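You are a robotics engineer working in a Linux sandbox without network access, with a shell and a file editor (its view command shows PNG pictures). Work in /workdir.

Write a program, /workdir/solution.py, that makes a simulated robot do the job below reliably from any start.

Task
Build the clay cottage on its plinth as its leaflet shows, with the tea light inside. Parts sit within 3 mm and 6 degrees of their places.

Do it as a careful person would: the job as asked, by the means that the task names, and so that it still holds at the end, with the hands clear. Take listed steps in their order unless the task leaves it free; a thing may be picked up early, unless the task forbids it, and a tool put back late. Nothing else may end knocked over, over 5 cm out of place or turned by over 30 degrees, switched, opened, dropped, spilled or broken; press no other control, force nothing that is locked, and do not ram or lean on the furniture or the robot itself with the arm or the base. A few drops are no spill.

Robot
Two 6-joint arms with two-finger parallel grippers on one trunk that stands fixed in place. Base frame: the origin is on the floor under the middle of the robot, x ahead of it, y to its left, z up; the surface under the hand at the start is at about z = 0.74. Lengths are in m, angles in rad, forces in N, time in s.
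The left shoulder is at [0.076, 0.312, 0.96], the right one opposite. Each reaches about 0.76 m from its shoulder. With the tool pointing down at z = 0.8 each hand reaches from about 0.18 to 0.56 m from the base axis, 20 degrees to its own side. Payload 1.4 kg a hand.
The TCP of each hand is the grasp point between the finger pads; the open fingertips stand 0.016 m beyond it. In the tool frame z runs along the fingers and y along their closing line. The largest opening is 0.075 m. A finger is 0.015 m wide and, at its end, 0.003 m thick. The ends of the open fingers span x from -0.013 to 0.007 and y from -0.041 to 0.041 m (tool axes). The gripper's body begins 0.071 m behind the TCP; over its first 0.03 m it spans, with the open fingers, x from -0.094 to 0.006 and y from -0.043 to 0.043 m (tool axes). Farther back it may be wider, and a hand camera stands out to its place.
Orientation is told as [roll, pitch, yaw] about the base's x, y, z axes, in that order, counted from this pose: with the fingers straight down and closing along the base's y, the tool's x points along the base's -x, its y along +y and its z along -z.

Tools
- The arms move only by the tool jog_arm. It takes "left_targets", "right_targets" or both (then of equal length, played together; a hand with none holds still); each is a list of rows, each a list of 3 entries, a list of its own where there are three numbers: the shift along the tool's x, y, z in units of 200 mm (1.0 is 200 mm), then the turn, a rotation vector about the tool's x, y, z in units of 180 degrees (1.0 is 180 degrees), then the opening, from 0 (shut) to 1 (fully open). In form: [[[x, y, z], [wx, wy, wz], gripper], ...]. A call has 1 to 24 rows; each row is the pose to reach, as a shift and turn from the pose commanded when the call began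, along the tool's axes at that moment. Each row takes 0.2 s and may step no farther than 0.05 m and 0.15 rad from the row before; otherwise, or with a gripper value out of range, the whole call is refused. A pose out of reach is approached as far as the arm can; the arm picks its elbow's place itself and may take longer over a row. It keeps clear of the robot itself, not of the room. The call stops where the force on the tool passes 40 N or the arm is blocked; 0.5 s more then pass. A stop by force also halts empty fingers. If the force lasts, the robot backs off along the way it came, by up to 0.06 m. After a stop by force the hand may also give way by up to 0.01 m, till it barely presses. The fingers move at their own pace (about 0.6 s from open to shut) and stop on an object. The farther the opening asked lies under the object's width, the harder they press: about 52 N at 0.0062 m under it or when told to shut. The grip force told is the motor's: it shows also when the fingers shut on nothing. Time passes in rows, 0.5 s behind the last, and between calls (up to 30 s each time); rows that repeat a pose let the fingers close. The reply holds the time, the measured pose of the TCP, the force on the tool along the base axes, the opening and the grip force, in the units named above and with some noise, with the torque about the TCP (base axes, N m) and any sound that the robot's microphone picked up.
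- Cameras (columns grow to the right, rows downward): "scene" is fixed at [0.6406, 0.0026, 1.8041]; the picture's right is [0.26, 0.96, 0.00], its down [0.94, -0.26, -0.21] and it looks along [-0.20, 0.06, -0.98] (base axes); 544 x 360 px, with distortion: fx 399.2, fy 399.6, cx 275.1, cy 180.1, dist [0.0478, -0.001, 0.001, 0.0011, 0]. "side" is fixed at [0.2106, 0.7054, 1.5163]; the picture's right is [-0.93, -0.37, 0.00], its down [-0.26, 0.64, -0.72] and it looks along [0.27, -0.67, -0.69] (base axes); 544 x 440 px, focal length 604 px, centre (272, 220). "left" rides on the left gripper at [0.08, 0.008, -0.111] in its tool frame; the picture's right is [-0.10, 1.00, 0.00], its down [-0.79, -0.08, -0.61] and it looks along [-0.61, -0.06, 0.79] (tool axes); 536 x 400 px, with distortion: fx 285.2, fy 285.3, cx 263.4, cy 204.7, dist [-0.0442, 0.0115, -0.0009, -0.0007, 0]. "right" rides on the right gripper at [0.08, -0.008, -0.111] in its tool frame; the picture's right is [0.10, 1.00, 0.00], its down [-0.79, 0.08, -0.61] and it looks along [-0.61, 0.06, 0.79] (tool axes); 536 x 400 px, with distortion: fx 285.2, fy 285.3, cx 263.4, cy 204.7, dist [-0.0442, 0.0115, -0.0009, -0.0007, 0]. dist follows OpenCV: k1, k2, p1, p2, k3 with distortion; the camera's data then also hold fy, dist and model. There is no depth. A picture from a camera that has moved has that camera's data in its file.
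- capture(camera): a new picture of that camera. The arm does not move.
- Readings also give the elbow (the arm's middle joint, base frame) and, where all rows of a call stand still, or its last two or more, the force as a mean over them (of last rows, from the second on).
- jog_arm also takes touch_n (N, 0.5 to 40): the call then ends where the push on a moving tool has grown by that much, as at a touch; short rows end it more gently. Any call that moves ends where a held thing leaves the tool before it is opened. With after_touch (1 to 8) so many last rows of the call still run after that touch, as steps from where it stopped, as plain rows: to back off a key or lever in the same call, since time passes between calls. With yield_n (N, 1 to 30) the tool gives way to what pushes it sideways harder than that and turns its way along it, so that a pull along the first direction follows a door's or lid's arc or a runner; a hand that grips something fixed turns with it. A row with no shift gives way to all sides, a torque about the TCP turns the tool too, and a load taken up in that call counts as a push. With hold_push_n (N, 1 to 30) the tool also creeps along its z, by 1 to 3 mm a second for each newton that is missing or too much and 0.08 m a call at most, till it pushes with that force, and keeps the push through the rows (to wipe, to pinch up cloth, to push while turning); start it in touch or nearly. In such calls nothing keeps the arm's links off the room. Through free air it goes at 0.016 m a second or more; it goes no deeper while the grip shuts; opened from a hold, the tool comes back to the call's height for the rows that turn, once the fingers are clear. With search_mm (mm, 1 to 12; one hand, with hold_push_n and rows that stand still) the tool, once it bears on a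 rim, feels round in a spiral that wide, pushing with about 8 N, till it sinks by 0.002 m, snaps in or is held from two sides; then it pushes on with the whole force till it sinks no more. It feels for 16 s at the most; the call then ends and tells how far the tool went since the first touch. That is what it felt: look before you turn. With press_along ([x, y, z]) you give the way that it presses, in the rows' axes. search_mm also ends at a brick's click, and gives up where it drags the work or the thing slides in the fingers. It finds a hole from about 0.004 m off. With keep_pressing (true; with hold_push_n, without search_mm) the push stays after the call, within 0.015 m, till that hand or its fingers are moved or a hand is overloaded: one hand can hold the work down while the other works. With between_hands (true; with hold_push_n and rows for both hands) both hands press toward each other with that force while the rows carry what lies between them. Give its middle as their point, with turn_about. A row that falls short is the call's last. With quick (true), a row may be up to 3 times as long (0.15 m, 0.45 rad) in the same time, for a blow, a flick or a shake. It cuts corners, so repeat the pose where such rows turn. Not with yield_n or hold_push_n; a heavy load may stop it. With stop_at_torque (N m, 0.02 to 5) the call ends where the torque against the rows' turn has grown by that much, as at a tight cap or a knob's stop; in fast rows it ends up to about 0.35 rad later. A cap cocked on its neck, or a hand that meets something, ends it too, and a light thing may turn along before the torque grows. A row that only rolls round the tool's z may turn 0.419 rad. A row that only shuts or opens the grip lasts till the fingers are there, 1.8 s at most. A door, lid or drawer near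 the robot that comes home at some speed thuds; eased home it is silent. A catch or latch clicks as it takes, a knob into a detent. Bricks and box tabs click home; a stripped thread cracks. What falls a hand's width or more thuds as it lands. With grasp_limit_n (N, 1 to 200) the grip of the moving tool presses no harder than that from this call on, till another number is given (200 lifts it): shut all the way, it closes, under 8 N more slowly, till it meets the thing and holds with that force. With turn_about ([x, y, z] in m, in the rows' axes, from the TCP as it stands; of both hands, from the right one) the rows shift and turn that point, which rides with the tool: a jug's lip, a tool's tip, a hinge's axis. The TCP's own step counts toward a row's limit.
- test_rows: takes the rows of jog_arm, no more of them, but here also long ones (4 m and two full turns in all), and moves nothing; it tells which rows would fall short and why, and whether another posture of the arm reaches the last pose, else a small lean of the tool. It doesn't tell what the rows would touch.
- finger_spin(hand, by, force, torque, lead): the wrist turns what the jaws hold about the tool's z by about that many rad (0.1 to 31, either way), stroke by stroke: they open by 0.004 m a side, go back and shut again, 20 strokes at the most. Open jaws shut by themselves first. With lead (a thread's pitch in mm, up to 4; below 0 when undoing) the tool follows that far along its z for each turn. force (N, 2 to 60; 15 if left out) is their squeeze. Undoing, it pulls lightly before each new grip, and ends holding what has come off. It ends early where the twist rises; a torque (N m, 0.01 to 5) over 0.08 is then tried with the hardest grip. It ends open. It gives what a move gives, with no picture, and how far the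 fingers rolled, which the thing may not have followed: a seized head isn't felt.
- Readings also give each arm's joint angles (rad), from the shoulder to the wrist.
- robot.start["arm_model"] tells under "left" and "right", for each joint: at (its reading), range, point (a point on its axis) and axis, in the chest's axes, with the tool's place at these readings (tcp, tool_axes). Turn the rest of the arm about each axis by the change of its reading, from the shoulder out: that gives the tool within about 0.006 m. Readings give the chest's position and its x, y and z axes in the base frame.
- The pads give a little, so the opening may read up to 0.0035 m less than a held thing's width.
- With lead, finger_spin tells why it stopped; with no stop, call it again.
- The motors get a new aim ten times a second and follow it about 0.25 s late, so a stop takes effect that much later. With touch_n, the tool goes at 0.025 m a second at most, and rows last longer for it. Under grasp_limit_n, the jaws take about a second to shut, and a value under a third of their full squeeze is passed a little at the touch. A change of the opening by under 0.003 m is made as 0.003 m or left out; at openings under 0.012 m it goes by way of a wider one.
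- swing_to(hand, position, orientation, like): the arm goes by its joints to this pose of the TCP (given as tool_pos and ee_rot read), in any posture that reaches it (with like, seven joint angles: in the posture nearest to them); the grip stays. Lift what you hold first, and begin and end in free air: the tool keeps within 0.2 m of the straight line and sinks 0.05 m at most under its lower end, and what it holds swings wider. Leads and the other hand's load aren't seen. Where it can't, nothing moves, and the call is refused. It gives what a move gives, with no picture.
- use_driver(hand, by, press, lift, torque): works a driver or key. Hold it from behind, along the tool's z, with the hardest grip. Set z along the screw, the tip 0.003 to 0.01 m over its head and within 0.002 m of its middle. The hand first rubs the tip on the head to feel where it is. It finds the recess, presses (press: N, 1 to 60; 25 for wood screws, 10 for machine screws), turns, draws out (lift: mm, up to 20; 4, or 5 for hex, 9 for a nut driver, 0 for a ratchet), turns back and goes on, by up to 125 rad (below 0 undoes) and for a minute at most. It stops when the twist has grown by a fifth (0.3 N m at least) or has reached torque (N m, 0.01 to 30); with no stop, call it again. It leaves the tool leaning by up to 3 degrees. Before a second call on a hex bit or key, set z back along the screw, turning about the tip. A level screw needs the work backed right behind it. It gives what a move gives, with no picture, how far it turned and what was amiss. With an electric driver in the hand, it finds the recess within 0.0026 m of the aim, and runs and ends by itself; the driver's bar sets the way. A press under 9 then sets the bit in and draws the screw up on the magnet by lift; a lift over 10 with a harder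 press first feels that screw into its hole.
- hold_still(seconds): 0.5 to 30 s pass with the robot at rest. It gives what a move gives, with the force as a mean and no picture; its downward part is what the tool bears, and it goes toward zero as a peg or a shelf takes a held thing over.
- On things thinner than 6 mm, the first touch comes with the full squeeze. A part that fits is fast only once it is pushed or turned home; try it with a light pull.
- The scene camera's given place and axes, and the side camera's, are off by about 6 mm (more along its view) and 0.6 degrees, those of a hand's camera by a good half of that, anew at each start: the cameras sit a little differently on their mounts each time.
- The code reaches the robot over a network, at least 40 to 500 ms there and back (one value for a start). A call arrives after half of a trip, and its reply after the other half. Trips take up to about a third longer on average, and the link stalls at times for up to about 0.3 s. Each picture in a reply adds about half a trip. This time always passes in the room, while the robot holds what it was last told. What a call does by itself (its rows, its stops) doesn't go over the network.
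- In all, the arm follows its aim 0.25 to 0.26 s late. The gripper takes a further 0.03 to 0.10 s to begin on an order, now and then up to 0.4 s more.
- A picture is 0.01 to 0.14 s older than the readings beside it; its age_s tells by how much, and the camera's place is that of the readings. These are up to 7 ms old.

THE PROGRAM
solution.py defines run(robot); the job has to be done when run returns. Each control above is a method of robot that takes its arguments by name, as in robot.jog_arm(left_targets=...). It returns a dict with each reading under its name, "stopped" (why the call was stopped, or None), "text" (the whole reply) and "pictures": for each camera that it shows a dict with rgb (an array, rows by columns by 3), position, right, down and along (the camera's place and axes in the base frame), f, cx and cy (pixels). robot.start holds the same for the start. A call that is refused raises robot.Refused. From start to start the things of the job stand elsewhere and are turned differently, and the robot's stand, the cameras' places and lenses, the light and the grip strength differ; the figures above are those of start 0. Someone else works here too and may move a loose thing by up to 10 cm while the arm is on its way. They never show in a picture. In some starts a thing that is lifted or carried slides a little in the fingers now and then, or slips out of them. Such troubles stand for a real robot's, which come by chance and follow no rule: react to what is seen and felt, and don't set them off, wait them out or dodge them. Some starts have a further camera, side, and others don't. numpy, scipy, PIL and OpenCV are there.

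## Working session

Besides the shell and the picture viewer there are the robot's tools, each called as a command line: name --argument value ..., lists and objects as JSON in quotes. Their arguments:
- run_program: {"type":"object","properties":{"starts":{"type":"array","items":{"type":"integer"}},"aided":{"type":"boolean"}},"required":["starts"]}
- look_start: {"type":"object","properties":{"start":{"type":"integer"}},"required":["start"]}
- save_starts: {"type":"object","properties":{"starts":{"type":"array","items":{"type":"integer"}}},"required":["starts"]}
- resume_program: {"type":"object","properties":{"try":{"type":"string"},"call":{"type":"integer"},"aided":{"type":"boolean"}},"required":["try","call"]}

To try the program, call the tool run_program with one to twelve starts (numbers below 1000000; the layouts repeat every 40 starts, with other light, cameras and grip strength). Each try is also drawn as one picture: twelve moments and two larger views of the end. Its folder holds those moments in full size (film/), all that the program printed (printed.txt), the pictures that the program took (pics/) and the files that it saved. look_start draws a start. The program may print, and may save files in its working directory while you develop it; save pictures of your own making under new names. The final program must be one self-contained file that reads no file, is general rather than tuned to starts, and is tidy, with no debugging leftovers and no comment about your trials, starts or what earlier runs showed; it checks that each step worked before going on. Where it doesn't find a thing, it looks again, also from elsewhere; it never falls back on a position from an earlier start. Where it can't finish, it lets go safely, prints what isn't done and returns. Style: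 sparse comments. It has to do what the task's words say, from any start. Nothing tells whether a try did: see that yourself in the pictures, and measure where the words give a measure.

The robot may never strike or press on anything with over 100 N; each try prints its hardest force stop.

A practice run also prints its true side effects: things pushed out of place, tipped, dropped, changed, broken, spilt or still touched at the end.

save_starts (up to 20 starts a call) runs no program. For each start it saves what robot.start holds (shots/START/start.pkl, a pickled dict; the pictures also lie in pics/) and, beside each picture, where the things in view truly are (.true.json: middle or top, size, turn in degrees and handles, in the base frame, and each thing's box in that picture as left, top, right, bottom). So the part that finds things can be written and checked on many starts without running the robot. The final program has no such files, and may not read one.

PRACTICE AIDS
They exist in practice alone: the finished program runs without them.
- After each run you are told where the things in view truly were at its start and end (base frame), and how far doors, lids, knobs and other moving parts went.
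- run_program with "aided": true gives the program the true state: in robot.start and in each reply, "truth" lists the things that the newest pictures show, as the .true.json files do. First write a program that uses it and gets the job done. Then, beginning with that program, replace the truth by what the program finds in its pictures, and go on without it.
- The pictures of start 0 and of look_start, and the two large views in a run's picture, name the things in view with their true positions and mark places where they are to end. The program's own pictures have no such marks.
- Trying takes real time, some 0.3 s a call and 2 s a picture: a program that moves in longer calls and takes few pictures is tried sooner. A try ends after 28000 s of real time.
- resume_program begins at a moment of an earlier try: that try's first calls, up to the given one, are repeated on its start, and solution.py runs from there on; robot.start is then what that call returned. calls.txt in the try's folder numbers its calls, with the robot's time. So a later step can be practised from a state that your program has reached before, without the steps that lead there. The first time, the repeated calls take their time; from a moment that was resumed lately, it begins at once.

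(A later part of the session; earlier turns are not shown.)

```bash
cd /workdir && cat src/a_base.py && cat src/d_world.py && cat src/c_kit.py
```

```text
"""Builds the tea-light cottage on its plinth, in the order of the leaflet.

Solid models of the kit are matched to the edges in each picture. One Kalman filter holds the
places of all things together with the errors of the arms and cameras. Grasps and paths are
planned on those models, and every part is checked by eye once it has been let go.
"""
import collections
import contextlib
import copy
import functools
import itertools
import operator

import cv2
import numpy as np
from scipy.linalg import block_diag
from scipy.ndimage import gaussian_filter1d
from scipy.spatial import ConvexHull
from scipy.spatial.transform import Rotation

MM = 1e-3
DEG = np.pi / 180
TABLE = 0.74
FULL_OPENING = 0.075
FAR = 0.04
cheapness = operator.itemgetter(0)


# ---------------------------------------------------------------- poses

def turn(vector):
    return cv2.Rodrigues(np.array(vector, float))[0]


def rx(angle):
    return turn((angle, 0, 0))


def ry(angle):
    return turn((0, angle, 0))


def rz(angle):
    return turn((0, 0, angle))


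def pose(p=(0, 0, 0), R=None):
    T = np.eye(4)
    T[:3, 3] = p
    if R is not None:
        T[:3, :3] = R
    return T


def spot(x, y, z, yaw=0):
    """A pose from millimetres and degrees."""
    return pose(np.array([x, y, z]) * MM, rz(yaw * DEG))


def inv(T):
    return pose(-T[:3, :3].T @ T[:3, 3], T[:3, :3].T)


def app(T, points):
    return np.asarray(points, float) @ T[:3, :3].T + T[:3, 3]


def exp(twist):
    return pose(twist[:3], turn(twist[3:]))


def log(T):
    return np.r_[T[:3, 3], Rotation.from_matrix(T[:3, :3]).as_rotvec()]


def difference(A, B):
    """The shift and the turn that lead from B to A, along the outer axes."""
    return log(pose(A[:3, 3] - B[:3, 3], A[:3, :3] @ B[:3, :3].T))


def moved(T, by):
    return pose(T[:3, 3] + by[:3], turn(by[3:]) @ T[:3, :3])


def adjoint(T):
    R = T[:3, :3]
    return np.block([[R, np.cross(T[:3, 3], R.T).T], [np.zeros((3, 3)), R]])


def shifted(T, by):
    T = T.copy()
    T[..., :3, 3] += by
    return T


def raised(T, height):
    return shifted(T, (0, 0, height))


def between(A, B, share):
    return A @ exp(log(inv(A) @ B) * share)


def norm(v):
    return np.linalg.norm(v, axis=-1)


def heading(T):
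    return np.arctan2(T[1, 0], T[0, 0])


# ---------------------------------------------------------------- kinematics

SIGN = {'left': 1, 'right': -1}
DOWN = np.diag([-1.0, 1.0, -1.0])
LOWER = np.array([-1.9, -1.536, 0.035, -1.536, 0.035, -2.059])
UPPER = np.array([1.5, 2.059, 3.054, 1.536, 3.107, 2.059])
UPPER_ARM, FOREARM, CRANK = 0.264, np.hypot(0.06, 0.245), np.arctan2(0.06, 0.245)


def shoulder(s):
    return np.array([0.06, 0.3 * s, 0.96])


def joint_axes(s):
    return np.array([[0, 0, -s], [0, 1, 0], [0, 1, 0], [0, 1, 0], [-s, 0, 0], [0, 1, 0]], float)


def links(s, q):
    """The frames of the six joints and, last, of the tool."""
    offsets = [shoulder(s), (0.02, 0, 0), (0, 0, UPPER_ARM), (-0.06, 0, 0.245), (0, 0, 0.074), (0, 0, 0)]
    frames, T = [], np.eye(4)
    for offset, axis, angle in zip(offsets, joint_axes(s), q):
        T = T @ pose(offset, turn(axis * angle))
        frames.append(T)
    return frames + [T @ pose((0.044, -0.1663 * s, 0), rx(s * np.pi / 2))]


def solve_joints(s, T):
    """Joint angles for one tool pose or a stack of them; the elbow stays a little bent."""
    R = T[..., :3, :3]
    wrist = T[..., :3, 3] - R @ (0.044, 0, 0.1663) - shoulder(s)
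    azimuth = np.arctan2(wrist[..., 1], wrist[..., 0])
    c, n = np.cos(azimuth)[..., None], np.sin(azimuth)[..., None]
    out, across, up = c * R[..., 0, :] + n * R[..., 1, :], c * R[..., 1, :] - n * R[..., 0, :], R[..., 2, :]
    q5 = np.arccos(np.clip(-s * across[..., 2], -1, 1))
    q6 = np.arctan2(-s * across[..., 0], across[..., 1])
    pitch = (np.arctan2(out[..., 2], up[..., 2]) + np.pi / 2) % (2 * np.pi) - np.pi / 2
    x = np.hypot(wrist[..., 0], wrist[..., 1]) - 0.02 - 0.074 * np.sin(pitch)
    z = wrist[..., 2] - 0.074 * np.cos(pitch)
    bend = np.arccos(np.clip((x * x + z * z - UPPER_ARM ** 2 - FOREARM ** 2) / (2 * UPPER_ARM * FOREARM), -1, 0.995))
    q2 = np.arctan2(x, z) - np.arctan2(FOREARM * np.sin(bend), UPPER_ARM + FOREARM * np.cos(bend))
    return np.stack([-s * azimuth, q2, bend + CRANK, pitch - q2 - bend - CRANK, q5, q6], -1)


def gravity_torques(s, frames):
    masses = [(1, 1.3, (0, 0, 0.13)), (2, 1.0, (-0.05, 0, 0.12)), (3, 0.85, (0, 0, 0.06)), (6, 0.75, (-0.04, 0, -0.08))]
    torques = np.zeros(6)
    for j, axis in enumerate(joint_axes(s)):
        lever = sum(m * (app(frames[k], c) - frames[j][:3, 3]) for k, m, c in masses if k >= j)
        torques[j] = 9.81 * (frames[j][:3, :3] @ axis) @ (-lever[1], lever[0], 0)
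    return torques


def camera_mount(s):
    return pose((0.0804, 0.008 * s, -0.1108), turn((-0.4965, -0.5474, 1.6018) if s > 0 else (-0.5335, -0.4837, 1.4156)))


def tool_pose(p, yaw=0, pitch=0, roll=0):
    """Fingers down, then leaning forward by pitch and sideways by roll."""
    return pose(p, rz(yaw) @ ry(-pitch) @ rx(roll) @ DOWN)


# ---------------------------------------------------------------- what is known, and how well

def spread(shift, angle):
    """Six standard deviations from millimetres and degrees, each one number or three."""
    return np.r_[np.ones(3) * shift * MM, np.ones(3) * angle * DEG]


class Filter:
    """The joint covariance of all errors. Each owner folds corrections into its own values."""

    def __init__(self):
        self.P = np.zeros((0, 0))
        self.owners = []

    def allot(self, owner, sd):
        first = len(self.P)
        self.P = np.pad(self.P, (0, len(sd)))
        self.P[first:, first:] = np.diag(np.square(sd))
        self.owners.append(owner)
        return slice(first, len(self.P))

    def fade(self, at, keep, sd):
        self.P[at] *= np.reshape(keep, (-1, 1))
        self.P[:, at] *= keep
        self.P[at, at] += np.diag(np.square(sd))

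    def update(self, D, information, pull):
        PD = self.P @ D.T
        gain = PD @ np.linalg.inv(np.eye(len(D)) + information @ D @ PD)
        self.P -= gain @ information @ PD.T
        self.P = (self.P + self.P.T) / 2
        step = gain @ pull
        for owner in self.owners:
            owner.correct(step[owner.at])

    def state(self):
        return self.P.copy(), [dict(vars(owner)) for owner in self.owners]

    def restore(self, state):
        self.P = state[0].copy()
        for owner, values in zip(self.owners, state[1]):
            vars(owner).update(values)


class Frame:
    """A camera or a body, placed relative to what carries it."""

    def __init__(self, filter, name, model=None):
        self.filter, self.name, self.model = filter, name, model
        self.kind = name.rstrip(' 12')
        self.parent = self.local = self.last_seen = None
        self.at = filter.allot(self, np.zeros(6))

    @property
    def known(self):
        return self.local is not None and (self.parent is None or self.parent.known)

    @property
    def T(self):
        return self.local if self.parent is None else self.parent.T @ self.local

    @property
    def root(self):
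        return self.parent.root if isinstance(self.parent, Frame) else self

    def jacobian(self):
        J = np.zeros((6, len(self.filter.P))) if self.parent is None else self.parent.jacobian()
        J[:, self.at] += adjoint(self.T)
        return J

    def correct(self, step):
        if self.local is not None:
            self.local = self.local @ exp(step)

    def put(self, parent, local, sd):
        self.parent, self.local = parent, local
        self.filter.fade(self.at, 0, np.zeros(6))
        self.loosen(sd)

    def lose(self):
        self.last_seen = self.T[:3, 3] if self.known else self.last_seen
        self.parent = self.local = None

    def hand_to(self, parent, sd):
        self.put(parent, self.T if parent is None else inv(parent.T) @ self.T, sd)

    def loosen(self, sd):
        """Adds doubt along the frame's own axes, or along those of the tool that holds it."""
        A = (adjoint(inv(self.local)) if self.model and isinstance(self.parent, Tool) else np.eye(6)) * sd
        if self.kind in ROUND:
            A[5] = 0
        self.filter.P[self.at, self.at] += A @ A.T

    def seen_at(self, T, camera, sd):
        D = adjoint(inv(self.T)) @ (self.jacobian() - camera.jacobian())
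        self.filter.update(D, np.diag(sd ** -2), log(inv(self.T) @ T) / sd ** 2)


class Tool:
    """Where a hand truly is: each joint's reading plus a learnt error and a wandering slack."""

    # Per joint: offset, two terms of the angle, sag under load, play under load, play by direction, slack.
    PRIOR = np.array([[30] * 6, [20, 25, 20, 20, 15, 10], [15, 15, 15, 10, 10, 5], [0, 2, 3, 10, 10, 5],
                      [0, 0, 0, 5, 4, 5], [3, 1, 1, 2, 2, 2], [2, 2, 2.5, 3, 3, 3]]) * 1e-3
    USUAL = np.array([0.2, 0.6, 1.4, 1.1, 1.57, 0])
    USUAL_LOAD = np.array([0, 9.0, 6.0, 0, 0, 0])
    known = True

    def __init__(self, filter, s, reading):
        self.filter, self.s = filter, s
        self.errors = np.zeros_like(self.PRIOR)
        self.at = filter.allot(self, self.PRIOR.ravel())
        self.reading, self.direction = reading, np.zeros(6)
        self.read(reading)

    def terms(self, q):
        load = gravity_torques(self.s, links(self.s, q))
        return np.array([np.ones(6), np.sin(q - self.USUAL), 1 - np.cos(q - self.USUAL), load - self.USUAL_LOAD,
                         np.tanh(load / 0.05), self.direction, np.ones(6)])

    def read(self, reading):
        travel = reading - self.reading
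        keep = np.exp(-np.abs(travel) / 0.15 - norm(travel) / 0.6 - 0.02)
        self.errors = np.r_[self.errors[:-1], self.errors[-1:] * keep]
        self.filter.fade(slice(self.at.stop - 6, self.at.stop), keep, self.PRIOR[-1] * np.sqrt(1 - keep ** 2))
        self.direction = np.clip(self.direction + travel / 0.005, -1, 1)
        self.reading, self.basis = reading, self.terms(reading)
        self.correct(0 * self.PRIOR.ravel())

    def correct(self, step):
        self.errors = self.errors + step.reshape(-1, 6)
        self.q = self.reading + (self.errors * self.basis).sum(0)
        *self.joints, self.T = links(self.s, self.q)

    def jacobian(self):
        axes = np.array([F[:3, :3] @ axis for F, axis in zip(self.joints, joint_axes(self.s))])
        screws = np.c_[np.cross([F[:3, 3] for F in self.joints], axes), axes].T
        J = np.zeros((6, len(self.filter.P)))
        J[:, self.at] = (screws[:, None] * self.basis).reshape(6, -1)
        return J

    def loosen(self, times=3):
        self.filter.fade(slice(self.at.stop - 6, self.at.stop), 1, times * self.PRIOR[-1])

    def solve(self, T):
        """True joint angles for poses, and how far their readings would stay from any limit."""
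        q = solve_joints(self.s, T)
        read = q - self.errors[0] - self.errors[1] * np.sin(q - self.USUAL) - self.errors[2] * (1 - np.cos(q - self.USUAL))
        bend = np.minimum(q, read)[..., 2] - CRANK
        return q, np.minimum(np.minimum(read - LOWER, UPPER - read).min(-1), np.minimum(bend - 0.24, np.sin(read[..., 4]) - 0.3))

    def reading_for(self, q):
        """What the joints will read when they truly stand at q."""
        errors = self.errors.copy()
        errors[-1] *= np.exp(-np.abs(q - self.q) / 0.15 - norm(q - self.q) / 0.6)
        return q - (errors * self.terms(q - self.q + self.reading)).sum(0)


# ---------------------------------------------------------------- the robot and the kit

DARK, LAWN, WHITE, WOOD, TILE, BLUE, BROWN, FIR, LIME, STONE, FLAME, CREAM, CLOTH = range(13)


def gripper():
    rows = [(-68, -92, 4, 25), (-51, -92, 4, 24.5), (-47.4, -64.3, 4.18, 22.25), (-12.1, -28.55, 0.57, 7.5), (14.3, -5.75, -0.11, 2.79)]
    model = Model()
    for s in 1, -1:
        model.loft([(box(far, 6.05, s * (inner + 37.5), s * (outer + 37.5)), z) for z, far, inner, outer in rows], DARK)
    model.prism(box(-94, 6, -36, 36), -100, -60, DARK).done(2)
    model.skin = model.skin[(model.skin[:, 2] > -0.03) | (np.arange(len(model.skin)) % 3 == 0)]
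    return model


@functools.lru_cache(maxsize=None)
def gripper_at(opening):
    """The fingers at an opening, which is given in tenths of a millimetre."""
    model = copy.copy(GRIPPER)
    shift = (FULL_OPENING - opening * MM / 10) / 2
    for name in 'verts', 'points', 'skin':
        points = getattr(GRIPPER, name).copy()
        points[:, 1] -= np.sign(points[:, 1]) * (np.abs(points[:, 1]) > 0.037) * shift
        setattr(model, name, points)
    sides = [np.sign(GRIPPER.verts[solid, 1].sum().round(6)) for solid in GRIPPER.solids]
    model.hulls = [planes + np.outer(planes[:, 1], (0, 0, 0, side * shift)) for planes, side in zip(GRIPPER.hulls, sides)]
    return model


def blocks(*sides, model=None):
    model = model or Model()
    for x0, x1, y0, y1, z0, z1 in sides:
        model.prism(box(x0, x1, y0, y1), z0, z1, DARK)
    return model.done(100, 14)


def plinth():
    pockets = [(slot(0, 12, 76.8, 74), 8, slot(0, 12, 59.2, 56.4), [(circle(0, 12, 19.6, 32), 5)]),
               (slot(-16.5, -39.5, 7.8, 22.8), 8), (slot(66, -38, 52.8, 7.8), 8),
               (circle(-80, 34, 4.4, 14), 10), (circle(80, 27, 4.4, 14), 10)]
    model = Model().prism(rounded(108, 68, 40, 6), -14, 0, LAWN, pockets=pockets)
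    for x, y in (4, -40.3), (9, -56.3):
        model.prism(circle(x, y, 8.25, 20, 0.73), -0.1, 0.15, WHITE)
    return model.done(2.5, 12)


def board(hx, hy, sockets):
    return Model().prism(rounded(hx, hy, 6, 3), -14.5, 0, WOOD, pockets=[(socket, 9) for socket in sockets]).done(3, 12)


def panes(z, size, bar):
    return [slot(a * (size + bar) / 2, z + b * (size + bar) / 2, size, size) for a in (-1, 1) for b in (-1, 1)]


def gable(holes):
    outline = mirrored([(38, 0), (38, 45), (46, 48), (52.4, 56), (47.6, 59.3), (44.3, 55), (0, 86)])
    return Model().plate(outline, 8, WHITE, holes).done()


def fence():
    top = [(x + dx, z) for x in (22, 11, 0, -11, -22) for dx, z in [(4, 24.7), (4, 30), (0, 34), (-4, 30), (-4, 24.7)]]
    return Model().plate([(-26, 0), (26, 0)] + top, 7, BROWN, [slot(x, 16, 3, 9) for x in (-16.5, -5.5, 5.5, 16.5)]).done()


def roof():
    model = Model().prism(box(-24.2, 24.2, -44, 44), 1, 8.2, TILE).prism(box(-17, 13, -26, 26), 0, 1, TILE)
    return model.plate([(-15.1, 8.2), (11.8, 8.2), (3.8, 22.4)], 20, WHITE).done()


def ridge():
    model = Model().prism(rounded(11, 44, 2.5, 2), 9, 21.2, TILE, pockets=[(circle(0, 0, 3.3, 14), 8)])
    return model.prism(box(-2.9, 2.9, -26.4, 26.4), 0, 9, TILE).done()


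def on_peg(radius, length, mat):
    return Model().lathe([(radius - 1, 0), (radius, 1.2), (radius, length)], mat, 12)


GRIPPER = gripper()
WRIST = blocks((-96, 7, -48, 48, -100, -66), (-100, -8, -40, 40, -210, -100), (-8, 76, -14, 14, -128, -110),
               model=Model().plate([(69, -117), (88, -104), (99, -118), (82, -133)], 50, DARK))
LIMBS = {1: blocks((-40, 40, -45, 45, -40, 300)), 2: blocks((-95, 30, -40, 40, -35, 270)), 3: blocks((-35, 35, -42, 42, -35, 100))}
STAND = blocks((-100, 130, -420, 420, 800, 900), (0, 120, 240, 360, 900, 1030), (0, 120, -360, -240, 900, 1030))

MODELS = {
    'plinth': plinth(),
    'slotted board': board(98, 73, [slot(52 * a, y, length, 9.4) for a in (-1, 1) for y, length in [(55, 79), (0, 59)]]
                           + [slot(-52, -55, 55, 8.4), slot(52, -55, 25, 8.4)]),
    'peg board': board(95, 50, [slot(-66.7, 0, 8.4, 56), circle(-19.5, 0, 3.6, 12), circle(25, 0, 4.5, 12), circle(70, 0, 4.5, 12)]),
    'tea light': Model().lathe([(19, 0), (19, 16.5)], CREAM, 32).lathe([(1.5, 16.5), (4.3, 25.4), (0.6, 35.6)], FLAME, 10).done(),
    'doorway gable': gable([[(-10.3, 10), (10.3, 10)] + arc(0, 38.9, 10.3, 0, 180, 8), circle(0, 64.8, 5.5, 14)]),
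    'window gable': gable(panes(40.3, 11.8, 3)),
    'wall': Model().plate(box(-28, 28, 0, 55), 8, WHITE, panes(32.5, 10, 2.5)).done(),
    'fence': fence(),
    'door': Model().plate([(-11, 0), (11, 0)] + arc(0, 34, 11, 0, 180, 10), 7, BLUE, [circle(0, 34, 3.4, 12)]).done(),
    'roof': roof(),
    'ridge': ridge(),
    'chimney': on_peg(3.1, 8.2, STONE).lathe([(8.6, 8.2), (8.6, 27)], STONE).lathe([(9.5, 27), (9.5, 32)], TILE, holes=[circle(0, 0, 5.1)]).done(),
    'poplar': on_peg(4, 16, BROWN).lathe([(7, 16), (12, 23), (12.4, 45), (11.3, 52), (8.7, 62), (2.8, 72)], FIR).done(),
    'round tree': on_peg(4, 13.5, BROWN).lathe([(10, 13.5), (15.8, 20), (16.2, 31.5), (15.3, 36.7), (6.4, 44)], LIME, 24).done(),
}

# Where the boards hold their parts.
STORE = {
    'slotted board': {'doorway gable': spot(-52, 55, -9), 'window gable': spot(52, 55, -9), 'wall 1': spot(-52, 0, -9),
                      'wall 2': spot(52, 0, -9), 'fence': spot(-52, -55, -9), 'door': spot(52, -55, -9)},
    'peg board': {'ridge': spot(-66.6, 0, -9), 'chimney': spot(-19.5, 0, -8), 'poplar': spot(25, 0, -10.5), 'round tree': spot(70, 0, -10)},
}

# The leaflet's steps, with each part's possible places on the plinth.
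SLOPE = spot(0, 0, 78) @ pose(R=ry(35 * DEG)) @ spot(29.8, 0, -1)
PLACES = {
    'tea light': [spot(0, 12, -5)],
    'doorway gable': [spot(0, -20.6, -8)],
    'window gable': [spot(0, 44.6, -8)],
    'wall': [spot(x, 12, -8, 90) for x in (-34, 34)],
    'fence': [spot(66, -38, -8)],
    'door': [spot(-16.5, -39.5, -8, 90)],
    'roof': [spot(0, 12, 0, yaw) @ SLOPE for yaw in (0, 180)],
    'ridge': [spot(0, 12, 71.8)],
    'chimney': [spot(0, 12, 84.8)],
    'poplar': [spot(-80, 34, -10)],
    'round tree': [spot(80, 27, -10)],
}
STEPS = [('tea light',), ('doorway gable', 'window gable'), ('wall 1', 'wall 2'), ('fence', 'door'),
         ('roof 1', 'roof 2'), ('ridge',), ('chimney',), ('poplar', 'round tree')]
PARTS = [name for step in STEPS for name in step]
PLATES = 'doorway gable', 'window gable', 'wall', 'fence', 'door'
ROUND = 'tea light', 'chimney', 'poplar', 'round tree'
```

```bash
cd /workdir && cat exp_ctl.py && cat dev_live.py
```

```text
def _run2(robot):
    j=Job(robot);w=j.world
    for h in j.hands: h.park()
    w.survey();rng=w.rng;D=[];L,R=j.hands
    def ask(hand,T,tag):
        d=log(inv(hand.order)@T)
        try: r=robot.r.test_rows(**{hand.side+'_targets':[[(d[:3]/0.2).tolist(),(d[3:]/np.pi).tolist(),0.5]]});t=r['text']
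        except robot.Refused as e: t='REFUSED '+str(e)
        D.append(dict(tag=tag,s=hand.s,order=hand.order,T=T,qo=w.other(hand).tool.reading,text=t));pickle.dump(D,open('ctl.pkl','wb'))
    def rnd(lo,hi,s,yaws=(-2,2)):
        while True:
            T=tool_pose(rng.uniform(lo,hi),rng.uniform(*yaws),rng.uniform(-35,50)*DEG,rng.uniform(-25,25)*DEG)
            if w.hands[s<0].tool.solve(T)[1]>0.1: return T
    R.reach(tool_pose((0.42,-0.25,0.92),0,10*DEG),0.0375)
    for k in range(200): ask(R,rnd((0.12,-0.5,0.76),(0.33,0.1,1.0),-1),'body')
    R.park()
    for p in range(7):
        while not L.travel(rnd((0.3,-0.03,0.88),(0.5,0.12,0.95),1),0.0375): pass
        n=0
        while n<50:
            T=rnd((0.25,-0.2,0.8),(0.55,0.1,1.02),-1)
            room=Crowd(arm_shape(1,L.tool.reading,0.0375),0).room(arm_shape(-1,solve_joints(-1,T),0.0375))
            if 0.005<room<0.09: ask(R,T,'arm');n+=1
    L.park()
_run=_run2
_J[0]=type('J',(),dict(parts=[]))
Job.__init__=_init


import pickle,time,traceback
np.set_printoptions(precision=1,suppress=True,linewidth=250)
_F=[None];_S=[];_N=[3];_T=[0];_TR=[None];_J=[None]
def say(*a):
    if _F[0] is None: _F[0]=open('log.txt','w')
    print('%4.0f'%_T[0],*a,file=_F[0],flush=True)
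def mmdeg(T): return '[%s]'%' '.join('%.1f'%v for v in log(T)*[1e3,1e3,1e3,57.3,57.3,57.3])
SHORT={'slotted board':'SB','peg board':'PB','plinth':'PL','tea light':'tea','doorway gable':'gD','window gable':'gW','wall 1':'w1','wall 2':'w2','roof 1':'r1','roof 2':'r2','round tree':'rnd','chimney':'chi','poplar':'pop','fence':'fen','ridge':'rid'}
def sn(b): return SHORT.get(b.name,b.name)
def near_place(w,p):
    pl=[w.plinth.T@a@S for a in PLACES[p.kind] for S in symmetry(p.kind)]
    E=min((inv(T)@p.T for T in pl),key=lambda E:norm(log(E)*[30,30,10,1,1,1]))
    return E
class _R:
    def __init__(s,r): s.r=r;s.start=r.start;s.Refused=r.Refused
    def capture(s,**k):
        r=s.r.capture(**k);_N[0]+=1;_TR[0]=r.get('truth');return r
    def __getattr__(s,n):
        def f(**k):
            try: r=getattr(s.r,n)(**k)
            except s.Refused as e: say('REFUSED',str(e)[:200]);raise
            _T[0]=r.get('t',_T[0]);s.last=r
            if r.get('stopped') or any(x in r['text'] for x in('reach','left the','slip','sound','heard','thud','click','crack')): say('TEXT',r.get('stopped'),[l for l in r['text'].splitlines() if not l.startswith(('left_','right_','chest','t:'))])
            return r
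        return f
def _state(w):
    nm=lambda o:None if o is None else o.name if isinstance(o,Frame) else 'tool%d'%o.s
    return dict(P=np.float32(w.filter.P),frames={o.name+str(k):(nm(o.parent),o.local) for k,o in enumerate(w.filter.owners) if isinstance(o,Frame)},
      tools=[{k:v for k,v in vars(h.tool).items() if k!='filter'} for h in w.hands],hands=[(h.opening,nm(h.held),getattr(h.camera,'cloth',None)) for h in w.hands],top=w.top)
_look=World.look
def look(w,hand=None,focus=()):
    st=_state(w);t0=time.process_time();before={b:(b.parent,b.local) for b in w.things.values() if b.known};v=_look(w,hand,focus)
    _S.append(dict(n=_N[0],side=hand.side if hand else 'scene',before=st,after={k:x for k,x in _state(w).items() if k!='P'},truth=_TR[0],focus=[getattr(b,'name',None) for b in focus]))
    j=_J[0];focus=[b for b in v.found if b is j.focus or b is j.focus.parent or b is w.plinth or (not v.found[b].good and v.found[b].edges>=100)]
    out=['%s:%d/%.2f/%.2f'%(sn(b),v.found[b].edges,v.found[b].fit,v.found[b].fill) for b in focus]
    for b,(par,loc) in before.items():
        d=log(inv(loc)@b.local)
        if norm(d[:3])>0.0015 or norm(d[3:])>0.035: out.append('MOVED %s%s'%(sn(b),mmdeg(inv(loc)@b.local)))
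    p=j.focus;e=''
    if p.known and p.name in PARTS and w.plinth.known and norm(near_place(w,p)[:3,3])<0.1: e='at'+mmdeg(near_place(w,p))
    elif p.known and j.plan and not j.plan.hand.held and hand is j.plan.hand: e='to'+mmdeg(inv(p.T@j.plan.take)@hand.T)
    f='lag%s'%(difference(hand.read_pose(),hand.order)[:3]*1e3) if j.plan and hand is j.plan.hand else ''
    say('  #%d'%_N[0],hand.side[0].upper() if hand else 'S',e,f,*out)
    return v
World.look=look
def _wrap(name,before=None,after=None):
    g=getattr(Job,name)
    def h(j,*a,**k):
        if before: before(j,*a)
        try: r=g(j,*a,**k)
        except Trouble as t:
            if not hasattr(t,'said'): t.said=1;say('TROUBLE in',name,t)
            raise
        if after: after(j,r,*a)
        return r
    setattr(Job,name,h)
def _pit(T): return round(np.arcsin(-T[2,0])*57.3)
def _grasp(j,p,plan,*a):
    j.focus,j.plan=p,plan;say('GRASP',p.name,plan.hand.side,'cost %.1f pitch %d'%(plan.cost,_pit(p.T@plan.take)),(p.T[:3,3]*1e3).round(),'take',(plan.take[:3,3]*1e3).round())
def _loc(j,t): j.focus,j.plan=t,None;say('LOCATE',t.name,t.known)
_wrap('grasp',_grasp,lambda j,r,p,plan,*a:say('  gripped %.1f of %.1f'%(plan.hand.opening*1e3,plan.width*1e3)))
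_wrap('locate',_loc,lambda j,r,t:say('  found',t.name,(t.T[:3,3]*1e3).round(),round(heading(t.T)*57.3)))
_wrap('place',lambda j,p,plan:(setattr(j,'focus',p),setattr(j,'plan',plan),say('PLACE',p.name,'in hand',mmdeg(plan.take@p.local),'pitch',_pit(plan.base.T@plan.leave@plan.take))),lambda j,r,p,plan:say('DONE',p.name,mmdeg(near_place(j.world,p)),j.seated(p)))
_wrap('slide',lambda j,t,by:say('SLIDE',t.name,(t.T[:2,3]*1e3).round(),round(heading(t.T)*57.3),'by',(by[:2]*1e3).round(),round(by[5]*57.3)))
_wrap('fetch',lambda j,p:(setattr(j,'focus',p),say('FETCH',p.name,(p.T[:3,3]*1e3).round())))
_wrap('station',lambda j,p,plan:(setattr(j,'focus',p),setattr(j,'plan',None)))
_wrap('relay_plan',lambda j,p,*a:say('RELAY',p.name))
_wrap('release',lambda j,*a:say('  release'))
_wrap('insert',lambda j,p,plan,g:(say('INSERT',p.name,g.height),setattr(j,'n0',_N[0])),lambda j,r,p,plan,g:say('IN',sn(p),g.height,(_N[0]-j.n0)//4))
_wrap('straighten',lambda j,p,n:(setattr(j,'focus',p),setattr(j,'plan',None),say('STRAIGHTEN',p.name,mmdeg(near_place(j.world,p)))),lambda j,r,p,n:say('  straightened',r,mmdeg(near_place(j.world,p))))
_wrap('review',lambda j:(setattr(j,'plan',None),say('REVIEW')),lambda j,r:[say('  final',p.name,mmdeg(near_place(j.world,p))) for p in j.parts if p.known])
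_wrap('advance');_wrap('recover')
_init=Job.__init__
def init(j,robot): _init(j,robot);_J[0]=j;j.focus,j.plan=j.plinth,None
Job.__init__=init
_run=run
def run(robot):
    t0=time.time()
    try: _run(_R(robot))
    except Exception: say(traceback.format_exc());print(traceback.format_exc()[-300:])
    j=_J[0];say('END real %.0f cpu %.0f'%(time.time()-t0,time.process_time()),[p.name for p in j.parts if not j.seated(p)])
    pickle.dump(_S,open('log.pkl','wb'))
```

```bash
cd /workdir && cat src/f_scene.py && sed -n 150,259p src/b_geo.py && cat ed.py && ls && ls runs 2>/dev/null | tail -5
```

```text
# ---------------------------------------------------------------- the table

STILL, NUDGED, SHOVED = spread(0.03, 0.03), spread(2, 2.5), spread(7, 9)
ON_BOARD, ON_PLINTH = spread((0.8, 0.5, 0.3), (1, 0.4, 0.7)), spread((0.35, 0.35, 0.2), (0.6, 0.3, 0.5))
IN_FINGERS = spread((0.12, 0.05, 0.12), (0.08, 0.15, 0.08))
PUSHED, SLIPPED = spread((2, 0.3, 2), (0.7, 3, 0.7)), spread((7, 0.5, 7), (1, 12, 1))


def camera_pose(picture):
    u, _, v = np.linalg.svd(np.c_[picture['right'], picture['down'], picture['along']])
    return pose(picture['position'], u @ v)


class World:
    """The things on the table, the hands and the cameras."""

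    def __init__(self, robot):
        self.robot, self.filter = robot, Filter()
        self.rng = np.random.default_rng(0)
        self.things = {name: Frame(self.filter, name, MODELS[name.rstrip(' 12')]) for name in ['plinth', *STORE, *PARTS]}
        self.plinth = self.things['plinth']
        for board, slots in STORE.items():
            for name, local in slots.items():
                self[name].put(self[board], local, ON_BOARD)
        self.hands = [Hand(self, side) for side in SIGN]
        self.overhead = Frame(self.filter, 'scene')
        self.overhead.put(None, camera_pose(robot.start['pictures']['scene']), spread((4, 4, 8), 0.45))
        self.top, self.leaflets, self.clutter = None, [], []

    def __getitem__(self, name):
        return self.things[name]

    def other(self, hand):
        return self.hands[hand is self.hands[0]]

    def bodies(self):
        return [body for body in (*self.things.values(), *self.leaflets, *self.clutter, Block(STAND, np.eye(4))) if body.known]

    def crowd(self, ignore=(), extra=()):
        return Crowd([body for body in (*self.bodies(), *extra) if body not in ignore])

    def view(self, hand=None):
        camera = hand.camera if hand else self.overhead
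        picture = self.robot.capture(camera=camera.name)['pictures'][camera.name]
        screens = [Block(STAND, np.eye(4))]
        for h in self.hands:
            if h is hand:
                h.tool.read(solve_joints(h.s, camera_pose(picture) @ inv(camera_mount(h.s))))
            screens += [h.body] if h is hand else h.shape()
        return View(camera, picture, [*self.things.values(), *self.leaflets], screens)

    def socket(self, part):
        """The pose that the nearest place on its board or on the plinth gives a part."""
        places = PLACES[part.kind] if part.parent is self.plinth else [STORE[part.parent.name][part.name]]
        gaps = [inv(part.local) @ place @ S for place in places for S in symmetry(part.kind)]
        gap = min(gaps, key=lambda gap: norm(log(gap) * (1, 1, 1, 0.03, 0.03, 0.03)))
        return part.local @ gap @ pose(R=rz(-heading(gap) * (part.kind in ROUND)))

    def strays(self, thing):
        """The ways in which a thing may have moved, from the likeliest on, each with the proof that it needs."""
        def loosen(sd):
            return functools.partial(thing.loosen, sd)

        def lean(angle):
            tilt = spot(0, 0, 4) @ pose(R=rx(angle * DEG)) @ spot(0, 0, -4)
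            return functools.partial(thing.put, thing.parent, self.socket(thing) @ tilt, ON_PLINTH if thing.parent is self.plinth else ON_BOARD)

        if isinstance(thing.parent, Tool):
            return [(0.7, loosen(PUSHED)), (1.2, loosen(SLIPPED))]
        if thing.parent is None:
            upright = np.abs(thing.T[2, :3])
            return [(proof, loosen(sd * np.r_[1.1 - upright, 0.05 + upright / 2])) for proof, sd in [(0.5, NUDGED), (1, SHOVED)]]
        most = 5.7 if thing.parent is self.plinth else 8.5
        leans = [(0.7, lean(angle)) for angle in (-most, most) if thing.kind in PLATES]
        free = [(1.2, loosen(NUDGED)), (2, loosen(SHOVED))] if thing.parent is self.plinth else []
        return [(0.2, lean(0)), *leans, *free]

    def look(self, hand=None, focus=()):
        """Takes a picture and fits all that should show in it. Only what is held or in focus may have moved."""
        view, things = self.view(hand), [thing for thing in self.things.values() if thing.known]
        held = [h.held for h in self.hands if h.held]
        for thing in things:
            thing.loosen(IN_FINGERS if thing in held else STILL)
        suspects = [([thing for thing in things if thing not in held], [(1, hand.tool.loosen)])] if hand else []
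        for thing in filter({*focus, *held}.__contains__, things):
            suspects.append(([thing] + [part for part in things if part.parent is thing], self.strays(thing)))
        view.explain(things, suspects)
        return view

    def floor(self, point):
        """The height of whatever a loose part would lie on there."""
        for thing in self.things.values():
            if thing.known and thing.name not in PARTS and np.all(np.abs(app(inv(thing.T), point)[:2]) < thing.model.verts.max(0)[:2]):
                return thing.T[2, 3]
        return TABLE

    def unseen(self, view, see_through=()):
        """The pixels that lie off the table, or are taken by what is known."""
        view.refresh()
        taken = np.isin(view.item, [k for k, body in enumerate(view.shown) if body not in see_through])
        return (cv2.dilate(np.uint8(taken), np.ones((5, 5))) > 0) | (cv2.dilate(np.uint8(view.over(self.top)), np.ones((7, 7))) == 0)

    def survey(self):
        """Learns from above where the table ends and what stands on it, the large things first."""
        self.leaflets = []
        view = self.view()
        self.top = view.table_top()
        for name in 'plinth', *STORE:
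            self.spot(view, self[name])
        self.leaflets = list(view.leaflets(self.unseen(view)))
        view.bodies += self.leaflets
        self.clutter = view.clutter(self.unseen(view), 0.075)
        view.bodies += self.clutter
        for name in 'tea light', 'roof 1', 'roof 2':
            self.spot(view, self[name])
        self.clutter += view.clutter(self.unseen(view), 0.03)
        return view

    def spot(self, view, thing):
        """Searches a picture for a thing that is missing and stands upright on the table."""
        if thing.known:
            return True
        stored = {self[name]: local for name, local in STORE.get(thing.name, {}).items() if self[name].parent is thing}
        group = [(thing.model, np.eye(4))] + [(part.model, local) for part, local in stored.items()]
        attitudes = [rz(angle * DEG) for angle in np.arange(0, 360, 360 if thing.kind in ROUND else 7.5)]
        score, T = view.search(group, attitudes, self.unseen(view), lambda point: TABLE)
        if score < 0.42:
            return False
        thing.put(None, T, spread((60, 60, 0.7), (0.15, 0.15, 20)))
        thing.seen_at(T, view.camera, spread((4, 4, 30), (10, 10, 4)))
        view.match([thing, *stored])
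        return True
        n = int(norm(corners - np.roll(corners, 1, 0)).max() / step) + 1
        found.append(np.array([(i, j, n - i - j) for i in range(n + 1) for j in range(n + 1 - i)]) / n @ corners)
    found = np.concatenate(found)
    return found[np.unique(np.round(found / step), axis=0, return_index=True)[1]]


def arc(x, y, r, start, end, steps):
    return [(x + r * np.cos(a * DEG), y + r * np.sin(a * DEG)) for a in np.linspace(start, end, steps + 1)]


def circle(x, y, r, sides=20, squash=1):
    return np.array(arc(0, 0, r, 0, 360, sides)[:-1]) * (1, squash) + (x, y)


def box(x0, x1, y0, y1):
    return [(x0, y0), (x1, y0), (x1, y1), (x0, y1)]


def slot(x, y, length, width):
    return box(x - length / 2, x + length / 2, y - width / 2, y + width / 2)


def rounded(hx, hy, r, steps):
    corners = [(1, 1), (-1, 1), (-1, -1), (1, -1)]
    return [p for k, (a, b) in enumerate(corners) for p in arc(a * (hx - r), b * (hy - r), r, 90 * k, 90 * k + 90, steps)]


def mirrored(half):
    return list(half) + [(-x, y) for x, y in half[::-1] if x > 1e-6]


class Lens:
    """A camera's optics. Pixels are those of the ideal pinhole until they are bent."""

    def __init__(self, picture):
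        self.f = np.array([picture['f'], picture.get('fy', picture['f'])], float)
        self.c = np.array([picture['cx'], picture['cy']], float)
        self.dist = np.array(picture.get('dist', np.zeros(5)), float)
        self.h, self.w = picture['rgb'].shape[:2]

    def pixel(self, X):
        return X[..., :2] / X[..., 2:].clip(1e-3) * self.f + self.c

    def ray(self, uv):
        return np.concatenate([(uv - self.c) / self.f, np.ones_like(uv[..., :1])], -1)

    def bend(self, uv):
        k1, k2, p1, p2, k3 = self.dist
        x, y = np.moveaxis((uv - self.c) / self.f, -1, 0)
        r = np.minimum(x * x + y * y, 2.5)
        xy = np.stack([x * k + 2 * p1 * x * y + p2 * (r + 2 * x * x), y * k + p1 * (r + 2 * y * y) + 2 * p2 * x * y], -1)
        return xy * self.f + self.c

    def inside(self, uv, margin):
        return np.all((uv > margin) & (uv < (self.w - 1 - margin, self.h - 1 - margin)), -1)

    def sample(self, image, uv):
        at = self.bend(uv).astype(np.float32)
        return cv2.remap(image, at[..., 0], at[..., 1], cv2.INTER_LINEAR, borderMode=cv2.BORDER_REPLICATE)

    def pick(self, image, uv):
        at = np.round(uv).astype(int)
        return image[at[..., 1].clip(0, self.h - 1), at[..., 0].clip(0, self.w - 1)]


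def clip_near(P, near):
    out = []
    for a, b in zip(P, np.roll(P, -1, 0)):
        if a[2] >= near:
            out.append(a)
        if (a[2] >= near) != (b[2] >= near):
            out.append(a + (b - a) * (near - a[2]) / (b[2] - a[2]))
    return np.array(out).reshape(-1, 3)


def draw(lens, items, nearest=0.012):
    """Inverse depth, item number and face number per pixel, for (model, pose in the camera) items."""
    near = np.zeros((lens.h, lens.w), np.float32)
    item = np.full((lens.h, lens.w), -1, np.int16)
    face = np.zeros((lens.h, lens.w), np.int16)
    xs = ((np.arange(lens.w) - lens.c[0]) / lens.f[0]).astype(np.float32)
    ys = ((np.arange(lens.h) - lens.c[1]) / lens.f[1]).astype(np.float32)[:, None]
    for k, (model, T) in enumerate(items):
        V = app(T, model.verts)
        uv = lens.pixel(V)
        whole = V[:, 2].min() > nearest
        if V[:, 2].max() < nearest or (whole and ((uv.max(0) < 0).any() or (uv.min(0) > (lens.w, lens.h)).any())):
            continue
        N = model.normals @ T[:3, :3].T
        offset = (N * V[model.anchor]).sum(1)
        for j in np.flatnonzero(offset < -1e-6):
            loops = [uv[loop] if whole else lens.pixel(clip_near(V[loop], nearest)) for loop in model.faces[j]]
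            if len(loops[0]) < 3:
                continue
            lo, hi = loops[0].min(0), loops[0].max(0)
            x0, y0 = max(int(lo[0]), 0), max(int(lo[1]), 0)
            x1, y1 = min(int(hi[0]) + 2, lens.w), min(int(hi[1]) + 2, lens.h)
            if x1 <= x0 or y1 <= y0:
                continue
            mask = np.zeros((y1 - y0, x1 - x0), np.uint8)
            cv2.fillPoly(mask, [np.int32((p - (x0, y0)) * 16) for p in loops if len(p) > 2], 1, shift=4)
            a, b, c = np.float32(N[j] / offset[j])
            here = np.minimum(a * xs[x0:x1] + b * ys[y0:y1] + c, 1 / max(V[model.faces[j][0], 2].min(), nearest))
            window = np.s_[y0:y1, x0:x1]
            hit = (mask > 0) & (here > near[window])
            near[window][hit] = here[hit]
            item[window][hit] = k
            face[window][hit] = j
    return near, item, face
def sub(f,a,b,n=1):
    s=open(f).read();assert s.count(a)>=1,(f,a);open(f,'w').write(s.replace(a,b) if n==0 else s.replace(a,b,n))
def cut(f,a,b,new):
    s=open(f).read();i=s.index(a);k=s.index(b,i) if b else len(s);open(f,'w').write(s[:i]+new+s[k:])
bundle.py
calib0.py
dev0.py
dev1.py
dev2.py
dev_live.py
ed.py
exp
exp_arms.py
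exp_ctl.py
exp_ins.py
faces.py
fitgrip.py
fitkin.py
fitpart.py
fitpl.py
fitsb.py
ins.py
kitpar.py
lay.py
mk.sh
mont.py
old
oracle.py
pics
plfit.pkl
pv.py
replay.py
runs
rv.py
sbfit.pkl
shots
solution.py
src
src_old1
src_old2
src_old3
start0
step.py
summ.py
t.py
t2.py
v
018_start4
019_start4
020_start4
020_start47
021_start4
```

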